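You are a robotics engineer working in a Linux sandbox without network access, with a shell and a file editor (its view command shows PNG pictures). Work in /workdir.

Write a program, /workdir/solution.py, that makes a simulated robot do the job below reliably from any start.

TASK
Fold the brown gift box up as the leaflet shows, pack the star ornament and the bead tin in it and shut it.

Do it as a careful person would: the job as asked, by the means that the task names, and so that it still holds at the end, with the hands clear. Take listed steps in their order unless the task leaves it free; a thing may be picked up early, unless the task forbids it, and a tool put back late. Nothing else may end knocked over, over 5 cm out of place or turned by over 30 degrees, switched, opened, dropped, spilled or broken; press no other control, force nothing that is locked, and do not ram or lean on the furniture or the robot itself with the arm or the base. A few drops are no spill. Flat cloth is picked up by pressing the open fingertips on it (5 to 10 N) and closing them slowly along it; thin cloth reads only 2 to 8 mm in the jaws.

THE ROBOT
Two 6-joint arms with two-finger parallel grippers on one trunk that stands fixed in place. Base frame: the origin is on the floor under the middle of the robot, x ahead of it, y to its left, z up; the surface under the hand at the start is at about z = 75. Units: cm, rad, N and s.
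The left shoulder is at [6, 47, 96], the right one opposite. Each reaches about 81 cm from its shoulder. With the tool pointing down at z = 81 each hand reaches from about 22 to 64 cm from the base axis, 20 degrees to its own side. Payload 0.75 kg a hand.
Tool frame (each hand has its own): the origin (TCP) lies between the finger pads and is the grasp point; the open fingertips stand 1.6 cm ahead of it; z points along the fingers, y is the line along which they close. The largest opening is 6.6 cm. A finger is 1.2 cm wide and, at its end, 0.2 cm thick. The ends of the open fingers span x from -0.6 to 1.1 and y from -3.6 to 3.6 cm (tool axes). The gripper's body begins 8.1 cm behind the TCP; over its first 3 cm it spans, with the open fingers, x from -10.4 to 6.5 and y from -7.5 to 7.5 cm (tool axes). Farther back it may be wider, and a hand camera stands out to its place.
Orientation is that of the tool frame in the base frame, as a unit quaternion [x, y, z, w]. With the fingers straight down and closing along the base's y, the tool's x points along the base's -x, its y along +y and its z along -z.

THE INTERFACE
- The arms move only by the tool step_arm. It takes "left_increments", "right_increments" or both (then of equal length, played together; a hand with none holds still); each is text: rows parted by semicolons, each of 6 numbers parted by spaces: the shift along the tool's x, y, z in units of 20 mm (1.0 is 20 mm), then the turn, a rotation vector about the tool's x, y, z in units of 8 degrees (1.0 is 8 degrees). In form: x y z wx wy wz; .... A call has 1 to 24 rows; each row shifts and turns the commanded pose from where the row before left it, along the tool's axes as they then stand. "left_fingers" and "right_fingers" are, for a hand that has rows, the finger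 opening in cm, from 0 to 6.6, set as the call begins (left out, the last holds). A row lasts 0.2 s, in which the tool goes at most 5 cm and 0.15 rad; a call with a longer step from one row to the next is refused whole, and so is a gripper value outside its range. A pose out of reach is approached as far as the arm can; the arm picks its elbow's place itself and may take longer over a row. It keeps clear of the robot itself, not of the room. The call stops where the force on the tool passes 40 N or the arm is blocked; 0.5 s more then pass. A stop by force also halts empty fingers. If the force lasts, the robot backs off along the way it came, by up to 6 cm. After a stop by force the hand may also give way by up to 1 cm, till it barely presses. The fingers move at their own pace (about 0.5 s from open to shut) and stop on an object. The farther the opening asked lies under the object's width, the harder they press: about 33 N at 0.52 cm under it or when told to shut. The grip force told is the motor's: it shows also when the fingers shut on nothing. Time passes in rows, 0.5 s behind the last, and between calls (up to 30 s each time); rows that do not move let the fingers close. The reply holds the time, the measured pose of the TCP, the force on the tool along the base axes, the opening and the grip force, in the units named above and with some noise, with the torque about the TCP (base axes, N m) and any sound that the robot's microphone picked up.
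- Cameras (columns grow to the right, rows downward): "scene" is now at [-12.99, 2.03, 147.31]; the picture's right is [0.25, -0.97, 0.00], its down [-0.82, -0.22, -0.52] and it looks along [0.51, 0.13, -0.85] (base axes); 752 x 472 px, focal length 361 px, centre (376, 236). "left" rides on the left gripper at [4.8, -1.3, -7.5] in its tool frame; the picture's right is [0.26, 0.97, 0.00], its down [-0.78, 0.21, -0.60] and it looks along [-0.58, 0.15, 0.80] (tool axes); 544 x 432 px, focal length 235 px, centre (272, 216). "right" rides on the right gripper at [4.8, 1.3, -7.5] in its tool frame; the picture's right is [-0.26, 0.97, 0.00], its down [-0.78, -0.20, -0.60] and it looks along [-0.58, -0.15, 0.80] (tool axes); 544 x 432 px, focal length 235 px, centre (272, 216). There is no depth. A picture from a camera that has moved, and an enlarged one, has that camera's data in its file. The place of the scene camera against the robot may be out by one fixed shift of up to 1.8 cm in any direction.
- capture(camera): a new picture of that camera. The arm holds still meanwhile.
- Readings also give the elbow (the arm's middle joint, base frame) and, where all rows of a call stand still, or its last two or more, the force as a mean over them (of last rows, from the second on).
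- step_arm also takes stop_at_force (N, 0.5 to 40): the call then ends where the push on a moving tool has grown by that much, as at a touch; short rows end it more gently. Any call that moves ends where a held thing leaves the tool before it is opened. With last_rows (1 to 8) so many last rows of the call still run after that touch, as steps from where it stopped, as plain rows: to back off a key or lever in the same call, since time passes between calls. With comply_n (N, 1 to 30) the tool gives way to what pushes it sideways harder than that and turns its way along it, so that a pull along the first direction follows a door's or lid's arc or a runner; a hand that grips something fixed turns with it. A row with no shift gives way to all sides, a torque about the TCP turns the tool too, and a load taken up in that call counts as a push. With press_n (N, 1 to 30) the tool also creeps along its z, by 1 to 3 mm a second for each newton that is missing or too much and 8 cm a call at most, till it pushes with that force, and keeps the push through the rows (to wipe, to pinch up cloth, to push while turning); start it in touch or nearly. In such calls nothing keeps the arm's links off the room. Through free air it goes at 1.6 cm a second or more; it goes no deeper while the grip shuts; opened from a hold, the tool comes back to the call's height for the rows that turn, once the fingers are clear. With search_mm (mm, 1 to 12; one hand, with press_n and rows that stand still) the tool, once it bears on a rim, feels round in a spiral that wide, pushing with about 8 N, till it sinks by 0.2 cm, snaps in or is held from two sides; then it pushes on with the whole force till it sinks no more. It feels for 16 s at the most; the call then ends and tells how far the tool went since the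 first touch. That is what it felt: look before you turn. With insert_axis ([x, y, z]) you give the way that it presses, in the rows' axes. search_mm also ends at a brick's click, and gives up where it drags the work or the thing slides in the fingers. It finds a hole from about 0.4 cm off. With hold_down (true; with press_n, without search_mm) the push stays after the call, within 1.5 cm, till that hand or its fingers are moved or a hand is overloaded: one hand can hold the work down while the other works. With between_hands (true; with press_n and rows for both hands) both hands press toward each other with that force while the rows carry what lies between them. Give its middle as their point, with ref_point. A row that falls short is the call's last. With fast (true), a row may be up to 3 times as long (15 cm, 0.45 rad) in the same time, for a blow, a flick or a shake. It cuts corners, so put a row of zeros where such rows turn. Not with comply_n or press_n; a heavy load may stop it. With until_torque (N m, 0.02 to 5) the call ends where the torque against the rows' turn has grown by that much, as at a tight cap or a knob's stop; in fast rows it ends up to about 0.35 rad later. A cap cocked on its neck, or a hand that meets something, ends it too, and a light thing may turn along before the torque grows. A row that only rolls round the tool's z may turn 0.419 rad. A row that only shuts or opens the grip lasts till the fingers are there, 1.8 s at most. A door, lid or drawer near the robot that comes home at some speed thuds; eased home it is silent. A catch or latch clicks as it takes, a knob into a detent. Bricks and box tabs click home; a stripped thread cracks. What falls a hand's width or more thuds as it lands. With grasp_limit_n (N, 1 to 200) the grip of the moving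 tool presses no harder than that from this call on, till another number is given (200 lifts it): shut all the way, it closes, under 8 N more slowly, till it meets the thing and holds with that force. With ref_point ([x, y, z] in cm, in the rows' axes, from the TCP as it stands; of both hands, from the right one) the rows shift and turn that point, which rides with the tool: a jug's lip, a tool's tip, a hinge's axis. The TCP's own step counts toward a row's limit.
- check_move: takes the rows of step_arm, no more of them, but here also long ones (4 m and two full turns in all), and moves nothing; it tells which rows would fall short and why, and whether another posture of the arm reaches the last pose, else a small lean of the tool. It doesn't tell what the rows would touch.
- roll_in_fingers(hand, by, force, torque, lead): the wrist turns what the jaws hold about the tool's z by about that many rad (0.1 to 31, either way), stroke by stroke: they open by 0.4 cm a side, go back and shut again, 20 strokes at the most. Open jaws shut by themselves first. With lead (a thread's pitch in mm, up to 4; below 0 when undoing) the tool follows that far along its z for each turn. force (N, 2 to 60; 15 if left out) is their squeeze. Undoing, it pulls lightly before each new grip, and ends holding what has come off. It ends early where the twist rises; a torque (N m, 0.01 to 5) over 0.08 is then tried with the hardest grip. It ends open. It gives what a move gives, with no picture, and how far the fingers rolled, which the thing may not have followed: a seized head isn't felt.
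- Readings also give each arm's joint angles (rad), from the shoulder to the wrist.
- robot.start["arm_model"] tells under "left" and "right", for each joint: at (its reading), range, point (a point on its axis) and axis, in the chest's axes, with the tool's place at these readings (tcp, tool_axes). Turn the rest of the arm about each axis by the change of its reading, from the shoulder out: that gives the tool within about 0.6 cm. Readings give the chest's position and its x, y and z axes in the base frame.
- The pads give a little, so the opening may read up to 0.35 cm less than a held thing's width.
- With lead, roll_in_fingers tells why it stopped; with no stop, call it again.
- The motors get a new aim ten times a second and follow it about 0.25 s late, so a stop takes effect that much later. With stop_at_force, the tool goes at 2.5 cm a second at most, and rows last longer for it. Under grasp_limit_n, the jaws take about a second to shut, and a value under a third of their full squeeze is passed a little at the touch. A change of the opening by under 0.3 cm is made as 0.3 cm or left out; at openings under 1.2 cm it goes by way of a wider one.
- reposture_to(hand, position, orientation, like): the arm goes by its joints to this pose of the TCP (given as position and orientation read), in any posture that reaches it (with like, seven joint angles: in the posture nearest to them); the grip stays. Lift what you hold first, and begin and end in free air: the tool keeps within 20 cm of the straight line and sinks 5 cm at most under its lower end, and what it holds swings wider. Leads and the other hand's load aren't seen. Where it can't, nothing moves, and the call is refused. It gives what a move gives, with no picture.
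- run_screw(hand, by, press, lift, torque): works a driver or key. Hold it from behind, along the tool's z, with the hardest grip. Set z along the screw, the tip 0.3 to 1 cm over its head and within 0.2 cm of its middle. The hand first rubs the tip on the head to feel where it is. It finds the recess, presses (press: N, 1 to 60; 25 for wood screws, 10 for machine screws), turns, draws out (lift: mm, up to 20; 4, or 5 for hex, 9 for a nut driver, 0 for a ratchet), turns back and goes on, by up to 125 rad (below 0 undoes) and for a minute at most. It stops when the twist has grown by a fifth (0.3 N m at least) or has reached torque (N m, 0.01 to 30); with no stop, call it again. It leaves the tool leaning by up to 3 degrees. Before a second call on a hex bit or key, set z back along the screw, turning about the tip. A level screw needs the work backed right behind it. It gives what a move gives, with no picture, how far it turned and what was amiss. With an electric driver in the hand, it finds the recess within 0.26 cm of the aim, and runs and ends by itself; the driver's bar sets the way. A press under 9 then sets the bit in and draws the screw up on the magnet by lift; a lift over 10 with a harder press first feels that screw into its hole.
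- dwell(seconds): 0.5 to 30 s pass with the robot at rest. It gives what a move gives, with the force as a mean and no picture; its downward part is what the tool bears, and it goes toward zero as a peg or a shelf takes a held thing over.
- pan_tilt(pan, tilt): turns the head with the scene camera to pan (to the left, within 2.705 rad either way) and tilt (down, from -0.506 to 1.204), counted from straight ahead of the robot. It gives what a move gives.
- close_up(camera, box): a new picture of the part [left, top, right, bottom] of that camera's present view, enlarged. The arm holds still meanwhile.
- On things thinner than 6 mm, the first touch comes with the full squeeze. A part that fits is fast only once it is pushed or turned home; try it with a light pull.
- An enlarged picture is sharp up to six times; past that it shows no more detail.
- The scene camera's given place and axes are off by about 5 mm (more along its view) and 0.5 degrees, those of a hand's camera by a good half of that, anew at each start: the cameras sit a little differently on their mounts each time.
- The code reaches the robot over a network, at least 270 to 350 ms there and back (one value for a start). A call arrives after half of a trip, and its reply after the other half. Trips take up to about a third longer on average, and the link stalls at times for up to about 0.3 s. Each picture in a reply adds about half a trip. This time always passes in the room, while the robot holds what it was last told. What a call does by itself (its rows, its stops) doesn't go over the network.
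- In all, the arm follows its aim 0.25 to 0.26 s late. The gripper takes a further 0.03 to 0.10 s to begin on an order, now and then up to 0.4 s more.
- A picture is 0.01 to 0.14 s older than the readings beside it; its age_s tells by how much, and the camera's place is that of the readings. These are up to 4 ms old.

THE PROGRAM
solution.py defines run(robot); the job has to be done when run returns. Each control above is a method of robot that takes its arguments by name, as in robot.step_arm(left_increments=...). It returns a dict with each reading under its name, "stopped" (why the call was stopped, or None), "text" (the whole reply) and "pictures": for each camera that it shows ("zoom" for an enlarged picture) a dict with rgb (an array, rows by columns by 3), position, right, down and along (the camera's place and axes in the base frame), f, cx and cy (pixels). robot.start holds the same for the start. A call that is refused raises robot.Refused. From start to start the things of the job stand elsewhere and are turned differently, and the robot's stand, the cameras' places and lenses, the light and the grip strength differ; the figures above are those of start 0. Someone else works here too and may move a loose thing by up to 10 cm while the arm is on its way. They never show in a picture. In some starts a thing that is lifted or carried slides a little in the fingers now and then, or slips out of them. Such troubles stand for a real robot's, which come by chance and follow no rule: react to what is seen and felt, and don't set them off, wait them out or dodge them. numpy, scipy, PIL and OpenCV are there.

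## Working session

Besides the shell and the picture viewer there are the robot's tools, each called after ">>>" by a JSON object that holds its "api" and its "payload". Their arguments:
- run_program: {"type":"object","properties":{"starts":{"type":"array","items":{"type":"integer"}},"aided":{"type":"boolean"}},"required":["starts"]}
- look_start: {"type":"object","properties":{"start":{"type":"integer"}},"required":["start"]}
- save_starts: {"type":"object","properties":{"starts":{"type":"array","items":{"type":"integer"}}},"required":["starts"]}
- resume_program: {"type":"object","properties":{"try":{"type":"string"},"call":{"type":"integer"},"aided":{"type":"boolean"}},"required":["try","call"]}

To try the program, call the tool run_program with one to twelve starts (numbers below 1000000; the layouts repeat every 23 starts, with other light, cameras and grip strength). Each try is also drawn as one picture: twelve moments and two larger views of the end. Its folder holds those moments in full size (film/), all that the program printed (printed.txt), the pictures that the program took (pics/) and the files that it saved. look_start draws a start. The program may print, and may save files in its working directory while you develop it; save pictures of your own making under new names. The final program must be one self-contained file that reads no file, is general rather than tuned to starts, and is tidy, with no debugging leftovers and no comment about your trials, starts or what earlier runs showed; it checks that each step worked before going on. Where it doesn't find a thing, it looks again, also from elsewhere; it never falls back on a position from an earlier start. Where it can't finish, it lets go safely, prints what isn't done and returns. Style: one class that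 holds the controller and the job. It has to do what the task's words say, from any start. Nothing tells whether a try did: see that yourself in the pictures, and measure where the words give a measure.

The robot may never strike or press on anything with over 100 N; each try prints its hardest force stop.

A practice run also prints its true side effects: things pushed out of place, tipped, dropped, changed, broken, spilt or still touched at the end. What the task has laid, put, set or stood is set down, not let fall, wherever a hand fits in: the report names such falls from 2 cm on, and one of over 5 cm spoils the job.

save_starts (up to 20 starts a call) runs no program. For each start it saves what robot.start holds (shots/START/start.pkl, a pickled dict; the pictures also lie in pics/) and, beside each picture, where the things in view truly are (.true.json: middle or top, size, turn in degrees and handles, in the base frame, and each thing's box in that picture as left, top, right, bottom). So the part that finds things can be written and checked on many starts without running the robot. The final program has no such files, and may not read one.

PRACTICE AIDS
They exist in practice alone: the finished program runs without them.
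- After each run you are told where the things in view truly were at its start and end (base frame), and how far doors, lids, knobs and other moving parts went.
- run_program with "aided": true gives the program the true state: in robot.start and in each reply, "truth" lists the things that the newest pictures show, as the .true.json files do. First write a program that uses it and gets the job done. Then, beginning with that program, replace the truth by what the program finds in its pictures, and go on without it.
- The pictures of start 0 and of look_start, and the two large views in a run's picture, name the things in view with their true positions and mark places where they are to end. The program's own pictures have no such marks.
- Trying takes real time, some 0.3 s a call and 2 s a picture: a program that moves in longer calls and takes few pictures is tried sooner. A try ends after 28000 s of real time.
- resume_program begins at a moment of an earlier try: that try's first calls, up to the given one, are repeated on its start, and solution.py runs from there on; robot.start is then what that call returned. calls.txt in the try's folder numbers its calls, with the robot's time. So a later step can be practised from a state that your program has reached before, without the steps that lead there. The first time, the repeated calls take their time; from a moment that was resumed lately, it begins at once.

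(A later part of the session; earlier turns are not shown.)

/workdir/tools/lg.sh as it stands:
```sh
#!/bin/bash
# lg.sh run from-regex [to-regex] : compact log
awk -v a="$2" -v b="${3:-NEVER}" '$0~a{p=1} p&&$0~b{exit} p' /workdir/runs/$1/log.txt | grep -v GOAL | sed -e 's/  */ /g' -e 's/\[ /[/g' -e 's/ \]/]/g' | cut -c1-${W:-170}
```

>>> {"api": "run_program", "payload": {"starts": [47,49,57,59,61,52,55,64], "aided": true}}

```text
start 47: the program ran to its end; ended at 1703 s after 784 calls; force stops 0; side effects: none; picture: runs/077_start47/film.png
truly, at the start (base frame, cm): brown gift box middle [50.9, -16.5, 75.1], turned -176.0 degrees; star ornament middle [41.8, 10.1, 76.4], turned -79.0 degrees; brown gift box inside top [50.9, -16.6, 75.3], turned -176.0 degrees; bead tin middle [51.1, 10.3, 76.4], turned -89.0 degrees; brown gift box right side middle [40.7, -17.1, 75.1], turned to -0.0 degrees (shut 90.0, open 0.0); brown gift box right back ear middle [41.4, -27.8, 75.1], turned to 0.0 degrees (shut 90.0, open 0.0); brown gift box right front ear middle [40.0, -6.4, 75.1], turned to -0.0 degrees (shut 90.0, open 0.0); brown gift box back wall middle [51.6, -27.2, 75.1], turned to -0.0 degrees (shut 90.0, open 0.0); folded yellow t-shirt middle [45.0, 26.5, 78.1], turned -89.0 degrees; ornament board middle [46.6, 10.2, 75.3], turned -89.0 degrees; brown gift box front wall middle [50.2, -5.7, 75.1], turned to -0.0 degrees (shut 90.0, open 0.0); brown gift box wall top middle [50.0, -2.9, 75.1], turned to -0.0 degrees (shut 90.0, open 0.0); folded red t-shirt middle [46.0, 26.9, 76.0], turned -91.0 degrees; brown gift box right lid wing middle [43.2, -38.3, 75.1], turned to 0.0 degrees (shut 90.0, open 0.0); brown gift box inner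 wall middle [49.8, 0.0, 75.1], turned to 0.0 degrees (shut 90.0, open 0.0); brown gift box left side middle [61.1, -15.8, 75.1], turned to -0.0 degrees (shut 90.0, open 0.0)
truly, at the end (base frame, cm): brown gift box middle [39.3, -5.3, 75.1], turned -180.0 degrees; brown gift box inside top [39.3, -5.4, 75.3], turned -180.0 degrees; paint dabber middle [44.0, -54.5, 78.9], turned 90.0 degrees; folded yellow t-shirt middle [45.0, 26.5, 78.1], turned -89.0 degrees; folded red t-shirt middle [46.0, 26.9, 76.0], turned -91.0 degrees; brown gift box right back ear middle [34.5, -13.1, 77.7], turned to 89.4 degrees (shut 90.0, open 0.0); orange beaker middle [54.0, -56.0, 77.3], turned 90.0 degrees; brown gift box back wall middle [39.4, -13.5, 77.7], turned to 87.5 degrees (shut 90.0, open 0.0)
truly, parts that move: brown gift box right side turns from 90 (shut) to 0 (open) degrees: -0 at the start, -0 to 138.8 on the way, 89.4 at the end; brown gift box right back ear turns from 90 (shut) to 0 (open) degrees: 0 at the start, -6 to 148.1 on the way, 89.4 at the end; brown gift box right front ear turns from 90 (shut) to 0 (open) degrees: -0 at the start, -5.9 to 142.3 on the way, 89.6 at the end; brown gift box back wall turns from 90 (shut) to 0 (open) degrees: -0 at the start, -0.9 to 90.5 on the way, 87.5 at the end; brown gift box front wall turns from 90 (shut) to 0 (open) degrees: -0 at the start, -0.6 to 90.6 on the way, 89.4 at the end; brown gift box wall top turns from 90 (shut) to 0 (open) degrees: -0 at the start, -0.2 to 92.1 on the way, 91.2 at the end; brown gift box right lid wing turns from 90 (shut) to 0 (open) degrees: 0 at the start, 0 to 152.2 on the way, 90.1 at the end; brown gift box inner wall turns from 90 (shut) to 0 (open) degrees: 0 at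 the start, -1 to 131.9 on the way, 88 at the end
Trying to pack the star ornament: the left arm cannot reach that far.
Trying to pack the star ornament: the left arm cannot reach that far.
Trying to pack the star ornament: the left arm cannot reach that far.
The box is folded, packed and shut.
[784 1703s] END real 1111

start 49: the program ran to its end; ended at 1610 s after 760 calls; force stops 0; side effects: none; picture: runs/077_start49/film.png
truly, at the start (base frame, cm): brown gift box middle [41.8, -22.1, 75.1], turned -147.0 degrees; star ornament middle [38.1, 6.5, 76.4], turned -69.0 degrees; brown gift box inside top [41.8, -22.2, 75.3], turned -147.0 degrees; bead tin middle [47.2, 8.3, 76.4], turned -79.0 degrees; brown gift box right side middle [33.2, -27.7, 75.1], turned to -0.0 degrees (shut 90.0, open 0.0); brown gift box right front ear middle [27.3, -18.7, 75.1], turned to -0.0 degrees (shut 90.0, open 0.0); brown gift box front wall middle [35.9, -13.1, 75.1], turned to -0.0 degrees (shut 90.0, open 0.0); brown gift box right back ear middle [39.1, -36.6, 75.1], turned to 0.0 degrees (shut 90.0, open 0.0); brown gift box wall top middle [34.3, -10.7, 75.1], turned to -0.0 degrees (shut 90.0, open 0.0); brown gift box inner wall middle [32.7, -8.3, 75.1], turned to 0.0 degrees (shut 90.0, open 0.0); brown gift box back wall middle [47.6, -31.1, 75.1], turned to -0.0 degrees (shut 90.0, open 0.0); ornament board middle [42.8, 7.4, 75.3], turned -79.0 degrees; brown gift box left side middle [50.3, -16.5, 75.1], turned to -0.0 degrees (shut 90.0, open 0.0); brown gift box left front ear middle [44.4, -7.5, 75.1], turned to -0.0 degrees (shut 90.0, open 0.0); folded yellow t-shirt middle [40.0, 26.5, 78.1], turned -89.0 degrees; brown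 gift box left back ear middle [56.1, -25.4, 75.1], turned to 0.0 degrees (shut 90.0, open 0.0)
truly, at the end (base frame, cm): brown gift box middle [33.9, -8.3, 75.1], turned 179.0 degrees; brown gift box inside top [33.9, -8.4, 75.3], turned 179.0 degrees; paint dabber middle [39.0, -54.5, 78.9], turned 90.0 degrees; folded yellow t-shirt middle [40.0, 26.5, 78.1], turned -89.0 degrees; folded red t-shirt middle [41.0, 27.0, 76.0], turned -91.0 degrees; brown gift box back wall middle [33.8, -16.5, 77.7], turned to 87.5 degrees (shut 90.0, open 0.0); orange beaker middle [49.0, -56.0, 77.3], turned 90.0 degrees; brown gift box lid middle [33.9, -9.0, 80.2], turned to 92.7 degrees (shut 90.0, open 0.0); brown gift box right lid wing middle [26.7, -8.5, 78.3], turned to 90.9 degrees (shut 90.0, open 0.0); brown gift box right side middle [26.2, -8.1, 77.7], turned to 89.3 degrees (shut 90.0, open 0.0)
truly, parts that move: brown gift box right side turns from 90 (shut) to 0 (open) degrees: -0 at the start, -0 to 138 on the way, 89.3 at the end; brown gift box right front ear turns from 90 (shut) to 0 (open) degrees: -0 at the start, -4.7 to 145.9 on the way, 89.6 at the end; brown gift box front wall turns from 90 (shut) to 0 (open) degrees: -0 at the start, -1.1 to 90.6 on the way, 89.4 at the end; brown gift box right back ear turns from 90 (shut) to 0 (open) degrees: 0 at the start, -4.8 to 148.5 on the way, 89.4 at the end; brown gift box wall top turns from 90 (shut) to 0 (open) degrees: -0 at the start, -0.1 to 91.2 on the way, 90 at the end; brown gift box inner wall turns from 90 (shut) to 0 (open) degrees: 0 at the start, 0 to 133.3 on the way, 89.2 at the end; brown gift box back wall turns from 90 (shut) to 0 (open) degrees: -0 at the start, -1.9 to 90.5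 on the way, 87.5 at the end; brown gift box left side turns from 90 (shut) to 0 (open) degrees: -0 at the start, -0 to 135.8 on the way, 89.3 at the end
Trying to pack the star ornament: the right jaws hold 3.2 cm.
Trying to pack the star ornament: the right jaws hold 3.2 cm.
Trying to pack the star ornament: the right arm cannot reach that far.
Trying to pack the star ornament: the right arm cannot reach that far.
Trying to pack the star ornament: the right jaws hold 3.2 cm.
The box is folded, packed and shut.
[760 1609s] END real 1019

start 57: the program ran to its end; ended at 1486 s after 693 calls; force stops 0; side effects: bead tin was dropped, not set down; bead tin was let fall 6 cm into its place; picture: runs/077_start57/film.png
truly, at the start (base frame, cm): brown gift box middle [44.2, -23.8, 75.1], turned -158.0 degrees; star ornament middle [44.8, 4.0, 76.4], turned -87.0 degrees; brown gift box inside top [44.2, -23.9, 75.3], turned -158.0 degrees; bead tin middle [54.0, 2.8, 76.4], turned -97.0 degrees; folded yellow t-shirt middle [40.0, 21.5, 78.1], turned -89.0 degrees; folded red t-shirt middle [41.0, 21.9, 76.0], turned -91.0 degrees; ornament board middle [49.6, 3.4, 75.3], turned -97.0 degrees; brown gift box inner wall middle [38.0, -8.5, 75.1], turned to 0.0 degrees (shut 90.0, open 0.0); brown gift box right front ear middle [30.7, -17.7, 75.1], turned to -0.0 degrees (shut 90.0, open 0.0); brown gift box wall top middle [39.0, -11.2, 75.1], turned to -0.0 degrees (shut 90.0, open 0.0); brown gift box front wall middle [40.1, -13.8, 75.1], turned to -0.0 degrees (shut 90.0, open 0.0); brown gift box right side middle [34.7, -27.6, 75.1], turned to -0.0 degrees (shut 90.0, open 0.0); brown gift box left front ear middle [49.6, -10.0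, 75.1], turned to -0.0 degrees (shut 90.0, open 0.0); brown gift box right back ear middle [38.8, -37.5, 75.1], turned to 0.0 degrees (shut 90.0, open 0.0); brown gift box left side middle [53.6, -19.9, 75.1], turned to -0.0 degrees (shut 90.0, open 0.0); brown gift box back wall middle [48.2, -33.7, 75.1], turned to -0.0 degrees (shut 90.0, open 0.0)
truly, at the end (base frame, cm): brown gift box middle [34.9, -11.8, 75.1], turned -171.0 degrees; star ornament middle [31.6, -12.3, 76.1], turned -132.0 degrees; brown gift box inside top [34.9, -11.9, 75.3], turned -171.0 degrees; bead tin middle [50.8, -7.8, 75.8], turned -167.0 degrees; brown gift box lid flap middle [37.9, -30.8, 92.9], turned to 66.0 degrees (shut 90.0, open 0.0); brown gift box right lid wing middle [30.1, -27.6, 86.0], turned to 89.9 degrees (shut 90.0, open 0.0); brown gift box lid middle [37.4, -27.9, 84.7], turned to 21.3 degrees (shut 90.0, open 0.0); brown gift box left lid wing middle [44.3, -25.3, 86.0], turned to 90.0 degrees (shut 90.0, open 0.0); paint dabber middle [39.0, -59.5, 78.9], turned 90.0 degrees; brown gift box right back ear middle [31.3, -20.4, 77.7], turned to 86.4 degrees (shut 90.0, open 0.0); brown gift box back wall middle [36.5, -21.9, 76.7], turned to 36.5 degrees (shut 90.0, open 0.0); folded yellow t-shirt middle [40.0, 21.5, 78.1], turned -89.0 degrees; folded red t-shirt middle [41.0, 21.9, 76.0], turned -91.0 degrees; brown gift box left back ear middle [40.8, -18.9, 77.7], turned to 87.0 degrees (shut 90.0, open 0.0); brown gift box right side middle [27.3, -13.0, 77.7], turned to 89.4 degrees (shut 90.0, open 0.0); orange beaker middle [49.0, -61.0, 77.3], turned 90.0 degrees
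truly, parts that move: brown gift box inner wall turns from 90 (shut) to 0 (open) degrees: 0 at the start, -0.8 to 131 on the way, 94.1 at the end; brown gift box right front ear turns from 90 (shut) to 0 (open) degrees: -0 at the start, -4.1 to 145.5 on the way, 89.6 at the end; brown gift box wall top turns from 90 (shut) to 0 (open) degrees: -0 at the start, -0.2 to 93.5 on the way, 85 at the end; brown gift box front wall turns from 90 (shut) to 0 (open) degrees: -0 at the start, -1.4 to 90.7 on the way, 89.5 at the end; brown gift box right side turns from 90 (shut) to 0 (open) degrees: -0 at the start, -0 to 137.6 on the way, 89.4 at the end; brown gift box left front ear turns from 90 (shut) to 0 (open) degrees: -0 at the start, -3.2 to 142.8 on the way, 89.6 at the end; brown gift box right back ear turns from 90 (shut) to 0 (open) degrees: 0 at the start, -4.3 to 147.5 on the way, 86.4 at the end; brown gift box left side turns from 90 (shut) to 0 (open) degrees: -0 at the start, -0 to 137 on the way, 90.8 at the end
Trying to fold the front up and roll it in: the tabs have not clicked.
Trying to pack the bead tin: stopped in row 7 (left hand): the held thing left the tool; the commanded pose is now the measured one.
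Trying to pack the bead tin: it is not to be seen.
Trying to pack the bead tin: it is not to be seen.
Trying to pack the bead tin: it is not to be seen.
Trying to pack the bead tin: it is not to be seen.
Trying to pack the bead tin: it is not to be seen.
Trying to pack the bead tin: it is not to be seen.
Not done: pack the bead tin; shut the lid
[693 1485s] END real 993

start 59: the program ran to its end; ended at 1646 s after 822 calls; force stops 0; side effects: none; picture: runs/077_start59/film.png
truly, at the start (base frame, cm): brown gift box middle [48.4, -24.7, 75.1], turned -134.0 degrees; star ornament middle [42.5, 7.2, 76.4], turned 115.0 degrees; brown gift box inside top [48.5, -24.8, 75.3], turned -134.0 degrees; bead tin middle [33.5, 4.7, 76.4], turned 105.0 degrees; ornament board middle [37.9, 5.9, 75.3], turned 105.0 degrees; brown gift box right front ear middle [33.5, -24.6, 75.1], turned to -0.0 degrees (shut 90.0, open 0.0); folded yellow t-shirt middle [40.0, 26.5, 78.1], turned -89.0 degrees; brown gift box front wall middle [40.6, -17.3, 75.1], turned to -0.0 degrees (shut 90.0, open 0.0); brown gift box wall top middle [38.5, -15.3, 75.1], turned to -0.0 degrees (shut 90.0, open 0.0); brown gift box right side middle [41.3, -32.1, 75.1], turned to -0.0 degrees (shut 90.0, open 0.0); brown gift box inner wall middle [36.5, -13.3, 75.1], turned to 0.0 degrees (shut 90.0, open 0.0); folded red t-shirt middle [41.0, 27.0, 76.0], turned -91.0 degrees; brown gift box left front ear middle [47.6, -9.9, 75.1], turned to -0.0 degrees (shut 90.0, open 0.0); brown gift box right back ear middle [49.0, -39.4, 75.1], turned to 0.0 degrees (shut 90.0, open 0.0); brown gift box left side middle [55.4, -17.3, 75.1], turned to -0.0 degrees (shut 90.0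, open 0.0); brown gift box back wall middle [56.1, -32.1, 75.1], turned to -0.0 degrees (shut 90.0, open 0.0)
truly, at the end (base frame, cm): brown gift box middle [42.8, -17.4, 75.1], turned -127.0 degrees; star ornament middle [44.7, 11.1, 76.4], turned 142.0 degrees; brown gift box inside top [43.0, -17.5, 75.3], turned -127.0 degrees; bead tin middle [34.4, 4.1, 76.4], turned 106.0 degrees; paint dabber middle [39.0, -54.5, 78.9], turned 90.0 degrees; brown gift box right lid wing middle [50.8, -32.4, 85.8], turned to 91.8 degrees (shut 90.0, open 0.0); folded yellow t-shirt middle [40.0, 26.5, 78.1], turned -89.0 degrees; brown gift box right side middle [38.2, -23.5, 77.7], turned to 89.5 degrees (shut 90.0, open 0.0); folded red t-shirt middle [41.0, 27.0, 76.0], turned -91.0 degrees; brown gift box right back ear middle [46.3, -26.1, 77.7], turned to 86.9 degrees (shut 90.0, open 0.0); brown gift box lid flap middle [59.1, -29.7, 92.3], turned to 66.5 degrees (shut 90.0, open 0.0); orange beaker middle [49.0, -56.0, 77.3], turned 90.0 degrees; brown gift box wall top middle [36.6, -12.7, 80.3], turned to 76.0 degrees (shut 90.0, open 0.0); brown gift box lid middle [56.2, -27.6, 84.4], turned to 16.1 degrees (shut 90.0, open 0.0); brown gift box inner wall middle [36.9, -12.9, 77.9], turned to 102.9 degrees (shut 90.0, open 0.0); brown gift box front wall middle [36.3, -12.5, 77.7], turned to 89.6 degrees (shut 90.0, open 0.0)
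truly, parts that move: brown gift box right front ear turns from 90 (shut) to 0 (open) degrees: -0 at the start, -6.4 to 144.2 on the way, 89.6 at the end; brown gift box front wall turns from 90 (shut) to 0 (open) degrees: -0 at the start, -1.1 to 90.6 on the way, 89.6 at the end; brown gift box wall top turns from 90 (shut) to 0 (open) degrees: -0 at the start, -0.1 to 92.3 on the way, 76 at the end; brown gift box right side turns from 90 (shut) to 0 (open) degrees: -0 at the start, -0 to 139.1 on the way, 89.5 at the end; brown gift box inner wall turns from 90 (shut) to 0 (open) degrees: 0 at the start, 0 to 132.9 on the way, 102.9 at the end; brown gift box left front ear turns from 90 (shut) to 0 (open) degrees: -0 at the start, -2.7 to 148.9 on the way, 89.6 at the end; brown gift box right back ear turns from 90 (shut) to 0 (open) degrees: 0 at the start, -6.5 to 148.8 on the way, 86.9 at the end; brown gift box left side turns from 90 (shut) to 0 (open) degrees: -0 at the start, -0 to 135.4 on the way, 89.2 at the end
Trying to pack the star ornament: the right jaws hold 3.2 cm.
Trying to pack the star ornament: the right jaws hold 3.2 cm.
Trying to pack the star ornament: the right jaws hold 3.2 cm.
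Trying to pack the star ornament: the right jaws hold 3.2 cm.
Trying to pack the star ornament: the right jaws hold 3.2 cm.
Trying to pack the star ornament: the right jaws hold 3.2 cm.
Trying to pack the star ornament: the right jaws hold 3.2 cm.
Not done: pack the star ornament; pack the bead tin; shut the lid
[822 1645s] END real 1038

start 61: the program ran to its end; ended at 1385 s after 681 calls; force stops 0; side effects: none; picture: runs/077_start61/film.png
truly, at the start (base frame, cm): brown gift box middle [48.1, -17.0, 75.1], turned -168.0 degrees; star ornament middle [46.3, 9.1, 76.4], turned -79.0 degrees; brown gift box inside top [48.2, -17.2, 75.3], turned -168.0 degrees; bead tin middle [55.6, 9.4, 76.4], turned -89.0 degrees; brown gift box right back ear middle [40.4, -29.6, 75.1], turned to 0.0 degrees (shut 90.0, open 0.0); brown gift box inner wall middle [44.6, -0.9, 75.1], turned to 0.0 degrees (shut 90.0, open 0.0); brown gift box back wall middle [50.4, -27.5, 75.1], turned to -0.0 degrees (shut 90.0, open 0.0); brown gift box right lid wing middle [43.7, -39.7, 75.1], turned to 0.0 degrees (shut 90.0, open 0.0); ornament board middle [51.1, 9.3, 75.3], turned -89.0 degrees; brown gift box wall top middle [45.3, -3.7, 75.1], turned to -0.0 degrees (shut 90.0, open 0.0); folded yellow t-shirt middle [45.0, 26.5, 78.1], turned -89.0 degrees; brown gift box right front ear middle [35.9, -8.7, 75.1], turned to -0.0 degrees (shut 90.0, open 0.0); brown gift box lid middle [52.5, -37.5, 75.1], turned to 0.0 degrees (shut 90.0, open 0.0); brown gift box right side middle [38.1, -19.2, 75.1], turned to -0.0 degrees (shut 90.0, open 0.0); brown gift box front wall middle [45.9, -6.5, 75.1], turned to -0.0 degrees (shut 90.0, open 0.0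); folded red t-shirt middle [46.0, 26.9, 76.0], turned -91.0 degrees
truly, at the end (base frame, cm): brown gift box middle [38.6, -13.2, 75.1], turned 168.0 degrees; star ornament middle [46.3, 9.1, 76.4], turned -79.0 degrees; brown gift box inside top [38.6, -13.3, 75.3], turned 168.0 degrees; bead tin middle [55.6, 9.4, 76.4], turned -89.0 degrees; brown gift box lid flap middle [32.4, -43.2, 75.2], turned to 0.1 degrees (shut 90.0, open 0.0); brown gift box right lid wing middle [25.3, -32.1, 75.2], turned to 0.4 degrees (shut 90.0, open 0.0); brown gift box lid middle [34.4, -33.7, 75.1], turned to -0.0 degrees (shut 90.0, open 0.0); brown gift box right back ear middle [31.4, -20.7, 78.2], turned to 69.9 degrees (shut 90.0, open 0.0); brown gift box left lid wing middle [43.3, -35.9, 75.2], turned to 0.5 degrees (shut 90.0, open 0.0); paint dabber middle [44.0, -54.5, 78.9], turned 90.0 degrees; folded yellow t-shirt middle [45.0, 26.5, 78.1], turned -89.0 degrees; brown gift box back wall middle [36.4, -23.7, 75.1], turned to 0.0 degrees (shut 90.0, open 0.0); brown gift box left back ear middle [42.3, -22.1, 78.2], turned to 86.5 degrees (shut 90.0, open 0.0); folded red t-shirt middle [46.0, 26.9, 76.0], turned -91.0 degrees; brown gift box right side middle [30.6, -11.5, 77.7], turned to 78.4 degrees (shut 90.0, open 0.0); orange beaker middle [54.0, -56.0, 77.3], turned 90.0 degrees
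truly, parts that move: brown gift box right back ear turns from 90 (shut) to 0 (open) degrees: 0 at the start, -0.6 to 147 on the way, 69.9 at the end; brown gift box inner wall turns from 90 (shut) to 0 (open) degrees: 0 at the start, 0 to 120.9 on the way, 71.4 at the end; brown gift box back wall turns from 90 (shut) to 0 (open) degrees: -0 at the start, -2.2 to 1.3 on the way, 0 at the end; brown gift box right lid wing turns from 90 (shut) to 0 (open) degrees: 0 at the start, 0 to 0.7 on the way, 0.4 at the end; brown gift box wall top turns from 90 (shut) to 0 (open) degrees: -0 at the start, -0.1 to 29.9 on the way, 14.3 at the end; brown gift box right front ear turns from 90 (shut) to 0 (open) degrees: -0 at the start, -1.8 to 140.9 on the way, 82.5 at the end; brown gift box lid turns from 90 (shut) to 0 (open) degrees: 0 at the start, -1.2 to 0.1 on the way, -0 at the end; brown gift box right side turns from 90 (shut) to 0 (open) degrees: -0 at the start, -0 to 133.9 on the way, 78.4 at the end
Trying to fold the front up and roll it in: the tabs have not clicked.
Trying to fold the front up and roll it in: the left jaws hold 0.0 cm.
Trying to fold the front up and roll it in: the left jaws hold 0.0 cm.
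Trying to fold the front up and roll it in: the left jaws hold 0.0 cm.
Trying to fold the front up and roll it in: the left jaws hold 0.0 cm.
Trying to fold the front up and roll it in: the left jaws hold 0.0 cm.
Not done: fold the front up and roll it in; fold the right back ear clear of the back; fold the left back ear clear of the back; fold the back up; fold the right wing in; fold the left wing in; fold the flap in; pack the star ornament; pack the bead tin; shut the lid
[681 1383s] END real 935

start 52: the program ran to its end; ended at 516 s after 217 calls; force stops 0; side effects: none; picture: runs/077_start52/film.png
truly, at the start (base frame, cm): brown gift box middle [48.7, -2.9, 75.1], turned -167.0 degrees; star ornament middle [44.7, 24.5, 76.4], turned -78.0 degrees; brown gift box inside top [48.7, -3.1, 75.3], turned -167.0 degrees; bead tin middle [54.0, 24.9, 76.4], turned -88.0 degrees; brown gift box inner wall middle [44.9, 13.1, 75.1], turned to 0.0 degrees (shut 90.0, open 0.0); ornament board middle [49.5, 24.7, 75.3], turned -88.0 degrees; brown gift box wall top middle [45.6, 10.4, 75.1], turned to -0.0 degrees (shut 90.0, open 0.0); brown gift box right front ear middle [36.3, 5.2, 75.1], turned to -0.0 degrees (shut 90.0, open 0.0); brown gift box front wall middle [46.2, 7.5, 75.1], turned to -0.0 degrees (shut 90.0, open 0.0); folded yellow t-shirt middle [45.0, 41.5, 78.1], turned -89.0 degrees; brown gift box right side middle [38.7, -5.2, 75.1], turned to -0.0 degrees (shut 90.0, open 0.0); folded red t-shirt middle [46.0, 41.9, 76.0], turned -91.0 degrees; brown gift box left front ear middle [56.2, 9.9, 75.1], turned to -0.0 degrees (shut 90.0, open 0.0); brown gift box right back ear middle [41.2, -15.6, 75.1], turned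 to 0.0 degrees (shut 90.0, open 0.0); brown gift box back wall middle [51.1, -13.4, 75.1], turned to -0.0 degrees (shut 90.0, open 0.0); brown gift box left side middle [58.6, -0.6, 75.1], turned to -0.0 degrees (shut 90.0, open 0.0)
truly, at the end (base frame, cm): brown gift box middle [43.2, -2.0, 75.2], turned 157.0 degrees; star ornament middle [44.7, 24.5, 76.4], turned -78.0 degrees; brown gift box inside top [43.1, -2.1, 75.3], turned 157.0 degrees; bead tin middle [54.0, 24.9, 76.4], turned -88.0 degrees; brown gift box lid flap middle [31.0, -30.1, 75.2], turned to 0.2 degrees (shut 90.0, open 0.0); paint dabber middle [44.0, -39.5, 78.9], turned 90.0 degrees; folded yellow t-shirt middle [45.0, 41.5, 78.1], turned -89.0 degrees; folded red t-shirt middle [46.0, 41.9, 76.0], turned -91.0 degrees; brown gift box lid middle [34.9, -21.2, 75.1], turned to 0.1 degrees (shut 90.0, open 0.0); brown gift box left lid wing middle [43.1, -25.1, 75.2], turned to 0.8 degrees (shut 90.0, open 0.0); brown gift box right lid wing middle [26.3, -17.8, 75.2], turned to 0.1 degrees (shut 90.0, open 0.0); orange beaker middle [54.0, -41.0, 77.3], turned 90.0 degrees; ornament board middle [49.5, 24.7, 75.3], turned -88.0 degrees; brown gift box right back ear middle [31.5, -8.6, 77.7], turned to -1.2 degrees (shut 90.0, open 0.0); brown gift box right front ear middle [40.0, 11.1, 77.7], turned to -1.2 degrees (shut 90.0, open 0.0); brown gift box back wall middle [38.9, -11.8, 75.2], turned to -0.1 degrees (shut 90.0, open 0.0)
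truly, parts that move: brown gift box inner wall turns from 90 (shut) to 0 (open) degrees: 0 at the start, 0 to 0 on the way, 0 at the end; brown gift box wall top turns from 90 (shut) to 0 (open) degrees: -0 at the start, -0 to -0 on the way, 0 at the end; brown gift box right front ear turns from 90 (shut) to 0 (open) degrees: -0 at the start, -4.5 to 1.3 on the way, -1.2 at the end; brown gift box front wall turns from 90 (shut) to 0 (open) degrees: -0 at the start, -0.2 to 0.6 on the way, 0.6 at the end; brown gift box right side turns from 90 (shut) to 0 (open) degrees: -0 at the start, -0 to 137.8 on the way, 82.1 at the end; brown gift box left front ear turns from 90 (shut) to 0 (open) degrees: -0 at the start, -0 to 0.7 on the way, 0.6 at the end; brown gift box right back ear turns from 90 (shut) to 0 (open) degrees: 0 at the start, -4.6 to 0.9 on the way, -1.2 at the end; brown gift box back wall turns from 90 (shut) to 0 (open) degrees: -0 at the start, -0.6 to 2 on the way, -0.1 at the end
Not done: fold the right side up; fold the left side up; fold the right back ear in; fold the left back ear in; loosen the inner wall; fold the right front ear in; fold the left front ear in; fold the front up and roll it in; fold the right back ear clear of the back; fold the left back ear clear of the back; fold the back up; fold the right wing in; fold the left wing in; fold the flap in; pack the star ornament; pack the bead tin; shut the lid
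[217 516s] END real 435

start 55: the program ran to its end; ended at 1349 s after 631 calls; force stops 0; side effects: none; picture: runs/077_start55/film.png
truly, at the start (base frame, cm): brown gift box middle [42.7, -0.6, 75.1], turned 159.0 degrees; star ornament middle [37.4, 25.1, 76.4], turned -83.0 degrees; brown gift box inside top [42.7, -0.7, 75.3], turned 159.0 degrees; bead tin middle [46.7, 24.7, 76.4], turned -93.0 degrees; folded yellow t-shirt middle [40.0, 41.5, 78.1], turned -89.0 degrees; brown gift box right back ear middle [29.4, -6.8, 75.1], turned to 0.0 degrees (shut 90.0, open 0.0); brown gift box back wall middle [38.8, -10.6, 75.1], turned to -0.0 degrees (shut 90.0, open 0.0); folded red t-shirt middle [41.0, 41.9, 76.0], turned -91.0 degrees; ornament board middle [42.2, 24.9, 75.3], turned -93.0 degrees; brown gift box right side middle [33.2, 3.2, 75.1], turned to -0.0 degrees (shut 90.0, open 0.0); brown gift box right lid wing middle [26.5, -17.0, 75.1], turned to 0.0 degrees (shut 90.0, open 0.0); brown gift box lid middle [35.1, -20.1, 75.1], turned to 0.0 degrees (shut 90.0, open 0.0); brown gift box left back ear middle [48.3, -14.2, 75.1], turned to 0.0 degrees (shut 90.0, open 0.0); brown gift box left side middle [52.3, -4.3, 75.1], turned to -0.0 degrees (shut 90.0, open 0.0); brown gift box right front ear middle [37.2, 13.2, 75.1], turned to -0.0 degrees (shut 90.0, open 0.0); brown gift box left lid wing middle [43.5, -23.7, 75.1], turned to 0.0 degrees (shut 90.0, open 0.0)
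truly, at the end (base frame, cm): brown gift box middle [37.5, 3.3, 75.1], turned -165.0 degrees; brown gift box inside top [37.5, 3.1, 75.3], turned -165.0 degrees; paint dabber middle [39.0, -39.5, 78.9], turned 90.0 degrees; folded yellow t-shirt middle [40.0, 41.5, 78.1], turned -89.0 degrees; folded red t-shirt middle [41.0, 41.9, 76.0], turned -91.0 degrees; orange beaker middle [49.0, -41.0, 77.3], turned 90.0 degrees; ornament board middle [42.2, 24.9, 75.3], turned -93.0 degrees; brown gift box wall top middle [35.5, 10.9, 80.3], turned to 88.5 degrees (shut 90.0, open 0.0); brown gift box front wall middle [35.4, 11.2, 77.7], turned to 89.4 degrees (shut 90.0, open 0.0); brown gift box right front ear middle [30.9, 9.7, 77.7], turned to 89.6 degrees (shut 90.0, open 0.0); brown gift box inner wall middle [35.6, 10.5, 77.7], turned to 90.7 degrees (shut 90.0, open 0.0); brown gift box lid flap middle [35.7, 10.1, 78.1], turned to 87.0 degrees (shut 90.0, open 0.0)
truly, parts that move: brown gift box right back ear turns from 90 (shut) to 0 (open) degrees: 0 at the start, -4.1 to 147.3 on the way, 89.5 at the end; brown gift box back wall turns from 90 (shut) to 0 (open) degrees: -0 at the start, -1.4 to 90.5 on the way, 87.5 at the end; brown gift box right side turns from 90 (shut) to 0 (open) degrees: -0 at the start, -0 to 137.5 on the way, 89.3 at the end; brown gift box right lid wing turns from 90 (shut) to 0 (open) degrees: 0 at the start, 0 to 153.6 on the way, 90 at the end; brown gift box lid turns from 90 (shut) to 0 (open) degrees: 0 at the start, -0.7 to 92.7 on the way, 92.6 at the end; brown gift box left back ear turns from 90 (shut) to 0 (open) degrees: 0 at the start, -2.7 to 147.2 on the way, 89.5 at the end; brown gift box left side turns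 from 90 (shut) to 0 (open) degrees: -0 at the start, -0 to 136.5 on the way, 89.3 at the end; brown gift box right front ear turns from 90 (shut) to 0 (open) degrees: -0 at the start, -4 to 147.2 on the way, 89.6 at the end
The box is folded, packed and shut.
[631 1348s] END real 986

start 64: the program ran to its end; ended at 1339 s after 634 calls; force stops 0; side effects: none; picture: runs/077_start64/film.png
truly, at the start (base frame, cm): brown gift box middle [44.8, -3.0, 75.1], turned 159.0 degrees; star ornament middle [44.9, 24.0, 76.4], turned -77.0 degrees; brown gift box inside top [44.8, -3.2, 75.3], turned 159.0 degrees; bead tin middle [54.2, 24.5, 76.4], turned -87.0 degrees; folded yellow t-shirt middle [40.0, 41.5, 78.1], turned -89.0 degrees; folded red t-shirt middle [41.0, 41.9, 76.0], turned -91.0 degrees; ornament board middle [49.7, 24.3, 75.3], turned -87.0 degrees; brown gift box right back ear middle [31.5, -9.3, 75.1], turned to 0.0 degrees (shut 90.0, open 0.0); brown gift box right front ear middle [39.2, 10.7, 75.1], turned to -0.0 degrees (shut 90.0, open 0.0); brown gift box right side middle [35.3, 0.6, 75.1], turned to -0.0 degrees (shut 90.0, open 0.0); brown gift box inner wall middle [50.7, 12.3, 75.1], turned to 0.0 degrees (shut 90.0, open 0.0); brown gift box right lid wing middle [28.6, -19.6, 75.1], turned to 0.0 degrees (shut 90.0, open 0.0); brown gift box back wall middle [41.0, -13.0, 75.1], turned to -0.0 degrees (shut 90.0, open 0.0); brown gift box wall top middle [49.7, 9.7, 75.1], turned to -0.0 degrees (shut 90.0, open 0.0); brown gift box front wall middle [48.7, 7.0, 75.1], turned to -0.0 degrees (shut 90.0, open 0.0); brown gift box lid middle [37.3, -22.6, 75.1], turned to 0.0 degrees (shut 90.0,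 open 0.0)
truly, at the end (base frame, cm): brown gift box middle [37.8, 3.2, 75.1], turned -164.0 degrees; brown gift box inside top [37.8, 3.0, 75.3], turned -164.0 degrees; folded yellow t-shirt middle [40.0, 41.5, 78.1], turned -89.0 degrees; paint dabber middle [39.0, -39.5, 78.9], turned 90.0 degrees; folded red t-shirt middle [41.0, 41.9, 76.0], turned -91.0 degrees; orange beaker middle [49.0, -41.0, 77.3], turned 90.0 degrees; brown gift box wall top middle [35.7, 10.7, 80.2], turned to 91.2 degrees (shut 90.0, open 0.0); ornament board middle [49.1, 23.3, 75.3], turned -88.0 degrees; brown gift box front wall middle [35.6, 11.1, 77.7], turned to 89.4 degrees (shut 90.0, open 0.0); brown gift box right front ear middle [31.1, 9.4, 77.7], turned to 89.6 degrees (shut 90.0, open 0.0); brown gift box inner wall middle [35.8, 10.4, 77.7], turned to 88.0 degrees (shut 90.0, open 0.0); brown gift box lid flap middle [35.9, 9.9, 78.1], turned to 86.9 degrees (shut 90.0, open 0.0)
truly, parts that move: brown gift box right back ear turns from 90 (shut) to 0 (open) degrees: 0 at the start, -6.2 to 147.2 on the way, 89.5 at the end; brown gift box right front ear turns from 90 (shut) to 0 (open) degrees: -0 at the start, -6.1 to 147.3 on the way, 89.6 at the end; brown gift box right side turns from 90 (shut) to 0 (open) degrees: -0 at the start, -0 to 138.9 on the way, 90.6 at the end; brown gift box inner wall turns from 90 (shut) to 0 (open) degrees: 0 at the start, 0 to 139.8 on the way, 88 at the end; brown gift box right lid wing turns from 90 (shut) to 0 (open) degrees: 0 at the start, 0 to 153.4 on the way, 89.6 at the end; brown gift box back wall turns from 90 (shut) to 0 (open) degrees: -0 at the start, -3.5 to 90.5 on the way, 87.5 at the end; brown gift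 box wall top turns from 90 (shut) to 0 (open) degrees: -0 at the start, -0.7 to 94.1 on the way, 91.2 at the end; brown gift box front wall turns from 90 (shut) to 0 (open) degrees: -0 at the start, -2.7 to 90.7 on the way, 89.4 at the end
Trying to loosen the inner wall: the finger has missed the edge.
The box is folded, packed and shut.
[634 1338s] END real 975
```

```bash
cd /workdir; python tools/sum.py 077 6 | cut -c1-190
```

```text
== 077_start47 [784 1703s] END real 1111 hauls 11
   rside(77,57,41,7) lside(77,59,41,3) looseinner(23,12,0) front(20,20,20) rwing(87,1) packstarornam(20,20,20,20) shutlid
     644 1458s TROUBLE pack the star ornament the left arm cannot reach that far @ pack, go, interpolate
     665 1492s TROUBLE pack the star ornament the left arm cannot reach that far @ pack, go, interpolate
     685 1524s TROUBLE pack the star ornament the left arm cannot reach that far @ pack, go, interpolate
     [784 1703s] fit 89 slr 5s true [39.3 -5.3 0. ] perr [-0.3 0.1 0.5] | back=88(+1) lid=93(-3) flap=87(-16)
== 077_start49 [760 1609s] END real 1019 hauls 11
   rside(77,54) lside(79,57,38,1) looseinner(24,7) front(20,20,20) rwing(87,2) packstarornam(20,20,20,20,20,20) shutlid
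     557 1253s TROUBLE pack the star ornament the right jaws hold 3.2 cm @ pack, seize
     576 1283s TROUBLE pack the star ornament the right jaws hold 3.2 cm @ pack, seize
     596 1317s TROUBLE pack the star ornament the right arm cannot reach that far @ pack, go, interpolate
     633 1382s TROUBLE pack the star ornament the right arm cannot reach that far @ pack, go, interpolate
     654 1418s TROUBLE pack the star ornament the right jaws hold 3.2 cm @ pack, seize
== 077_start52 [217 516s] END real 435 hauls 6
   rside(77,78,78,78,78,78,58,42,2,6,6,7)
     [5 10s] fit 1 s 0s true [48.7 -2.9 13. ] perr [-0.1 -1.3 -0.3] | 
     [167 404s] fit 21 sr 0s true [ 43. -1.6 -23. ] perr [-0. -0.1 0.5] | Rs=81(-10)
     [183 441s] fit 23 sr 0s true [ 43.2 -1.8 -23. ] perr [ 0.1 -0.1 0.1] | Rs=82(-11) Rw=0(+3)
     [186 446s] fit 24 rs 0s true [ 43.2 -1.8 -23. ] perr [ 0.1 -0.1 0.3] | Rs=82(-10) Rw=0(+3)
     [200 478s] fit 25 sr 0s true [ 42.9 -1.8 -23. ] perr [ 0. -0.1 0.4] | Rs=82(-12) Rw=0(+4)
     [203 484s] fit 26 rs 0s true [ 42.9 -1.8 -23. ] perr [ 0.1 -0.1 0.4] | back=-0(-3) Rs=82(-10) Rw=0(+4) Ls=1(-3)
== 077_start55 [631 1348s] END real 986 hauls 10
   rside(77,57,42,2) lside(77,56,40,3) looseinner(24,7) front(20,20,20) shutlid
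     [631 1348s] fit 70 slr 7s true [37.5 3.3 15. ] perr [-0.2 0.2 0.1] | back=88(-0) lid=93(-3) flap=87(-13) Rs=89(+3) Rf=90(-3) Lb=90(-8)
== 077_start57 [693 1485s] END real 993 hauls 9
   rside(77,56,42,1) lside(77,72,53) looseinner(22,11) front(20,20,20,20) packbeadtin(20,20,20,20,20,20,20)
     389 856s TROUBLE fold the front up and roll it in the tabs have not clicked @ fold_front, roll_front, press_tabs
     616 1327s TROUBLE pack the bead tin stopped in row 7 (left hand): the held thing left the tool; the commanded pose is now the measured one @ pack, go,
     632 1362s TROUBLE pack the bead tin it is not to be seen @ pack, seek
     644 1387s TROUBLE pack the bead tin it is not to be seen @ pack, seek
     656 1411s TROUBLE pack the bead tin it is not to be seen @ pack, seek
     668 1436s TROUBLE pack the bead tin it is not to be seen @ pack, seek
== 077_start59 [822 1645s] END real 1038 hauls 15
   rside(77,55,41,1) lside(77,66,49) looseinner(24,6) lfrontear(84,1) front(20,20,20) rwing(87,0) packstarornam(20,20,20,20,20,20,20)
     649 1376s TROUBLE pack the star ornament the right jaws hold 3.2 cm @ pack, seize
     682 1430s TROUBLE pack the star ornament the right jaws hold 3.2 cm @ pack, seize
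     704 1464s TROUBLE pack the star ornament the right jaws hold 3.2 cm @ pack, seize
     739 1519s TROUBLE pack the star ornament the right jaws hold 3.2 cm @ pack, seize
     761 1551s TROUBLE pack the star ornament the right jaws hold 3.2 cm @ pack, seize
     795 1605s TROUBLE pack the star ornament the right jaws hold 3.2 cm @ pack, seize
== 077_start61 [681 1383s] END real 935 hauls 10
   rside(77,57,41) lside(77,56,41) looseinner(24,10) front(20,20,20,20,20,20,20,20,20)
     [287 660s] fit 34 slr 3s true [40.9 -7.1 53. ] perr [-0.4 0. -0.3] | front=25(+2) top=13(-10) inner=41(+8) Rb=69(+18)
     [291 670s] fit 35 rs 0s true [40.9 -7.1 53. ] perr [-0.4 0. -0.2] | Rb=69(+17)
     [302 688s] fit 36 sr 0s true [44.7 -9.9 53. ] perr [-0.3 0.1 -0.3] | Rb=69(+17)
     [305 694s] fit 37 rs 0s true [44.7 -9.9 53. ] perr [-0.3 0.1 -0.3] | Rb=69(+17)
     [312 707s] fit 38 l 0s true [44.7 -9.9 53. ] perr [-0.3 0. -0.2] | Rb=69(+17)
     [324 734s] fit 39 slr 0s true [ 44.7 -10. 52. ] perr [-0.3 0. 0.5] | front=48(+1) Rs=77(+3) Rb=70(+15)
== 077_start64 [634 1338s] END real 975 hauls 9
   rside(77,56,42,2) lside(76,54) looseinner(24,24,23,4) front(20,20,20) shutlid
     [5 9s] fit 1 s 0s true [ 44.8 -3. -21. ] perr [-1. -1.7 -0.2] | 
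     203 470s TROUBLE loosen the inner wall the finger has missed the edge @ loosen_inner, pinch
```

```bash
cd /workdir && W=210 tools/lg.sh 077_start59 "GOAL pack the star" | grep -v " fit " | head -40; W=210 tools/lg.sh 077_start57 "GOAL pack the bead" | grep -v " fit " | head -24; ls runs/077_start59/t*.png | head -40
```

```text
[634 1348s] thing 1 star ornament scene (array([42.5, 6.9, 8.]), np.float64(75.6), 0.99) ([42.5, 7.2, 76.4], 115.0, 0)
[634 1348s] BEGIN seat star ornament [38. -10.5 15.7] cost 1.3 ['right 0 0 210 180']
[637 1360s] thing 2 star ornament right (array([42.5, 6.7, 7.]), np.float64(75.6), 0.92) ([42.5, 7.2, 76.4], 115.0, 0)
[639 1364s] move r op 6.56/0 r-0.3 tip [9.5 14.91 4.22] miss [0.3 0.1 0.4] F [6 4 -3]
[640 1365s] move r op 6.56/0 r0.3 tip [8.92 14.49 2.94] miss [-0.3 -0.3 -0.9] F [-3 -2 1]
[641 1366s] move r op 6.56/0 r0.0 tip [9.46 15.05 4.12] miss [0.2 0.2 0.3] F [-1 0 -2]
[642 1366s] thing 3 star ornament right (array([42.4, 6.7, 8.]), np.float64(75.6), 1.0) ([42.5, 7.2, 76.4], 115.0, 0)
[644 1368s] move r op 6.56/0 r0.2 tip [9. 14.92 3.68] miss [-0.2 0.1 -0.1] F [5 6 -2]
[645 1369s] move r op 6.56/0 r-0.4 tip [9.12 15.07 3.97] miss [-0. 0.2 0.2] F [6 5 -3]
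[646 1370s] move r op 6.56/0 r0.4 tip [9.07 14.65 3.68] miss [-0.1 -0.2 -0.1] F [0 1 1]
[648 1372s] move r op 6.56/0 r0.2 tip [9.19 14.78 1.26] miss [0. -0.1 0.] F [0 0 1]
[649 1376s] move r op 3.24/14 r-0.2 tip [9.09 14.79 1.11] miss [-0.1 -0.1 -0.1] F [-1 0 3]
[649 1376s] TROUBLE pack the star ornament the right jaws hold 3.2 cm @ ['pack', 'seize']
[655 1384s] thing 4 star ornament scene (array([43.2, 7. , 29.]), np.float64(75.6), 0.98) ([43.0, 7.4, 76.4], 137.0, 0)
[661 1395s] move r op 2.52/0 r-0.2 tip [0.05 7.84 6.15] miss [0.1 0. -0.2] F [5 5 0]
[662 1396s] move r op 2.52/0 r0.1 tip [0.06 7.87 6.26] miss [0.1 0. -0.] F [5 6 -1]
[663 1398s] move r op 2.52/0 r-0.1 tip [0.21 7.9 1.96] miss [0.2 0.1 -0.] F [1 0 2]
[664 1400s] move r op 0.85/23 r-0.1 tip [0.23 7.88 1.93] miss [0.2 0.1 -0.1] F [1 0 5]
[665 1402s] move r op 0.85/24 r-0.2 tip [0.11 8.29 2.06] miss [0.2 -0.4 0.1] F [-4 -4 1]
[665 1402s] haul right [37.9 -10.7 15.9] -> [37.5 -10. 15.]
[669 1409s] BEGIN seat star ornament [37.6 -10.4 14.7] cost 2.3 ['left 0 30 60 0']
[673 1418s] thing 5 star ornament right (array([43.3, 7. , 28.]), np.float64(75.6), 0.94) ([43.0, 7.4, 76.4], 137.0, 0)
[675 1421s] move r op 6.55/0 r-0.4 tip [10.46 15.2 3.96] miss [0.2 0.2 0.1] F [-5 -4 2]
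[676 1422s] move r op 6.55/0 r0.1 tip [10.36 15.18 3.93] miss [0. 0.1 0.1] F [5 6 -3]
[677 1423s] move r op 6.55/0 r0.1 tip [10.4 15.04 3.9] miss [0.1 -0. 0.1] F [3 3 -2]
[678 1423s] thing 6 star ornament right (array([43.3, 7.1, 29.]), np.float64(75.6), 0.81) ([43.0, 7.4, 76.4], 137.0, 0)
[681 1426s] move r op 6.55/0 r-0.0 tip [10.55 15.04 1.19] miss [0.1 -0.1 -0.] F [-3 -2 2]
[682 1430s] move r op 3.22/14 r0.3 tip [10.57 14.96 0.94] miss [0.2 -0.1 -0.3] F [-2 -1 0]
[682 1430s] TROUBLE pack the star ornament the right jaws hold 3.2 cm @ ['pack', 'seize']
[689 1440s] thing 7 star ornament scene (array([44.2, 7.5, -24.]), np.float64(75.6), 0.99) ([43.9, 7.9, 76.4], 156.0, 0)
[689 1440s] BEGIN seat star ornament [37.6 -10.4 14.7] cost 2.7 ['right 0 0 30 0']
[692 1448s] thing 8 star ornament right (array([44.1, 7.3, -24.]), np.float64(75.6), 0.98) ([43.9, 7.9, 76.4], 156.0, 0)
[694 1451s] move r op 6.60/0 r0.1 tip [10.72 16.02 4.25] miss [0.1 0.1 0.4] F [6 7 -2]
[695 1452s] move r op 6.60/0 r-0.3 tip [10.56 15.64 3.69] miss [-0. -0.2 -0.1] F [1 1 1]
[696 1453s] move r op 6.60/0 r-0.1 tip [10.58 15.75 3.64] miss [0. -0.1 -0.2] F [-6 -6 1]
[697 1453s] thing 9 star ornament right (array([44.2, 7.4, -22.]), np.float64(75.6), 0.73) ([43.9, 7.9, 76.4], 156.0, 0)
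[699 1456s] move r op 6.60/0 r0.2 tip [10.46 15.79 3.76] miss [-0.2 -0.1 -0.1] F [6 6 -2]
[700 1457s] move r op 6.60/0 r-0.0 tip [10.79 15.78 3.55] miss [0.1 -0.1 -0.3] F [-6 -6 1]
[701 1458s] move r op 6.60/0 r-0.3 tip [10.82 15.83 3.98] miss [0.2 -0.1 0.2] F [7 6 -2]
[703 1460s] move r op 6.60/0 r-0.1 tip [10.58 15.81 0.89] miss [-0.1 -0.1 -0.3] F [-1 -2 2]
[600 1297s] thing 5 bead tin scene (array([54.4, 2.8, 0.]), np.float64(75.6), 0.86) ([54.1, 2.8, 76.4], -97.0, 0)
[600 1297s] BEGIN seat bead tin [35.3 -11.7 8.8] cost 2.3 ['right 0 0 210 180']
[604 1307s] thing 6 bead tin left (array([54.2, 2.9, 0.]), np.float64(75.6), 1.0) ([54.1, 2.8, 76.4], -97.0, 0)
[606 1310s] move l op 6.54/0 r-0.2 tip [21.32 11.61 3.86] miss [0.3 0.1 0.] F [-3 6 0]
[607 1312s] move l op 6.54/0 r0.3 tip [20.98 11.44 3.79] miss [-0.1 -0.1 -0.] F [5 -6 -2]
[608 1312s] thing 7 bead tin left (array([54.2, 2.8, 0.]), np.float64(75.6), 1.0) ([54.1, 2.8, 76.4], -97.0, 0)
[610 1314s] move l op 6.54/0 r-0.0 tip [21.08 11.4 3.8] miss [0. 0. -0.] F [0 0 1]
[612 1316s] move l op 6.54/0 r-0.2 tip [20.91 11.55 0.95] miss [-0.1 0.2 -0.3] F [-2 3 2]
[613 1320s] move l op 4.63/12 r-0.1 tip [20.89 11.35 0.96] miss [-0.1 -0. -0.3] F [-2 4 1]
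[614 1321s] move l op 4.63/12 r0.3 tip [20.91 11.18 3.77] miss [-0.1 -0.2 0.1] F [4 -6 -2]
[615 1323s] move l op 4.63/13 r0.3 tip [20.86 11.22 3.78] miss [-0.2 -0.2 0.1] F [5 -7 -2]
[616 1327s] TEXT stopped in row 7 (left hand): the held thing left the tool; the commanded pose is now the measured one
[616 1327s] TROUBLE pack the bead tin stopped in row 7 (left hand): the held thing left the tool; the commanded pose is now the measured one @ ['pack', 'go', 'play', 'play', 'send', 'send']
[623 1337s] thing 8 bead tin scene None ([50.8, -7.8, 75.8], -167.0, 180)
[625 1344s] thing 9 bead tin left None ([50.8, -7.8, 75.8], -167.0, 180)
[628 1353s] thing 10 bead tin left None ([50.8, -7.8, 75.8], -167.0, 180)
[631 1359s] thing 11 bead tin right None ([50.8, -7.8, 75.8], -167.0, 180)
[632 1362s] TROUBLE pack the bead tin it is not to be seen @ ['pack', 'seek']
[635 1362s] thing 12 bead tin scene None ([50.8, -7.8, 75.8], -167.0, 180)
[637 1369s] thing 13 bead tin left None ([50.8, -7.8, 75.8], -167.0, 180)
[640 1378s] thing 14 bead tin left None ([50.8, -7.8, 75.8], -167.0, 180)
[643 1384s] thing 15 bead tin right None ([50.8, -7.8, 75.8], -167.0, 180)
[644 1387s] TROUBLE pack the bead tin it is not to be seen @ ['pack', 'seek']
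[647 1387s] thing 16 bead tin scene None ([50.8, -7.8, 75.8], -167.0, 180)
runs/077_start59/t01.png
runs/077_start59/t02.png
runs/077_start59/t03.png
runs/077_start59/t04.png
runs/077_start59/t05.png
runs/077_start59/t06.png
runs/077_start59/t07.png
runs/077_start59/t08.png
runs/077_start59/t09.png
runs/077_start59/t10.png
runs/077_start59/t11.png
runs/077_start59/t12.png
runs/077_start59/t13.png
runs/077_start59/t14.png
runs/077_start59/t15.png
runs/077_start59/t16.png
runs/077_start59/t17.png
runs/077_start59/t18.png
runs/077_start59/t19.png
runs/077_start59/t20.png
runs/077_start59/t21.png
```

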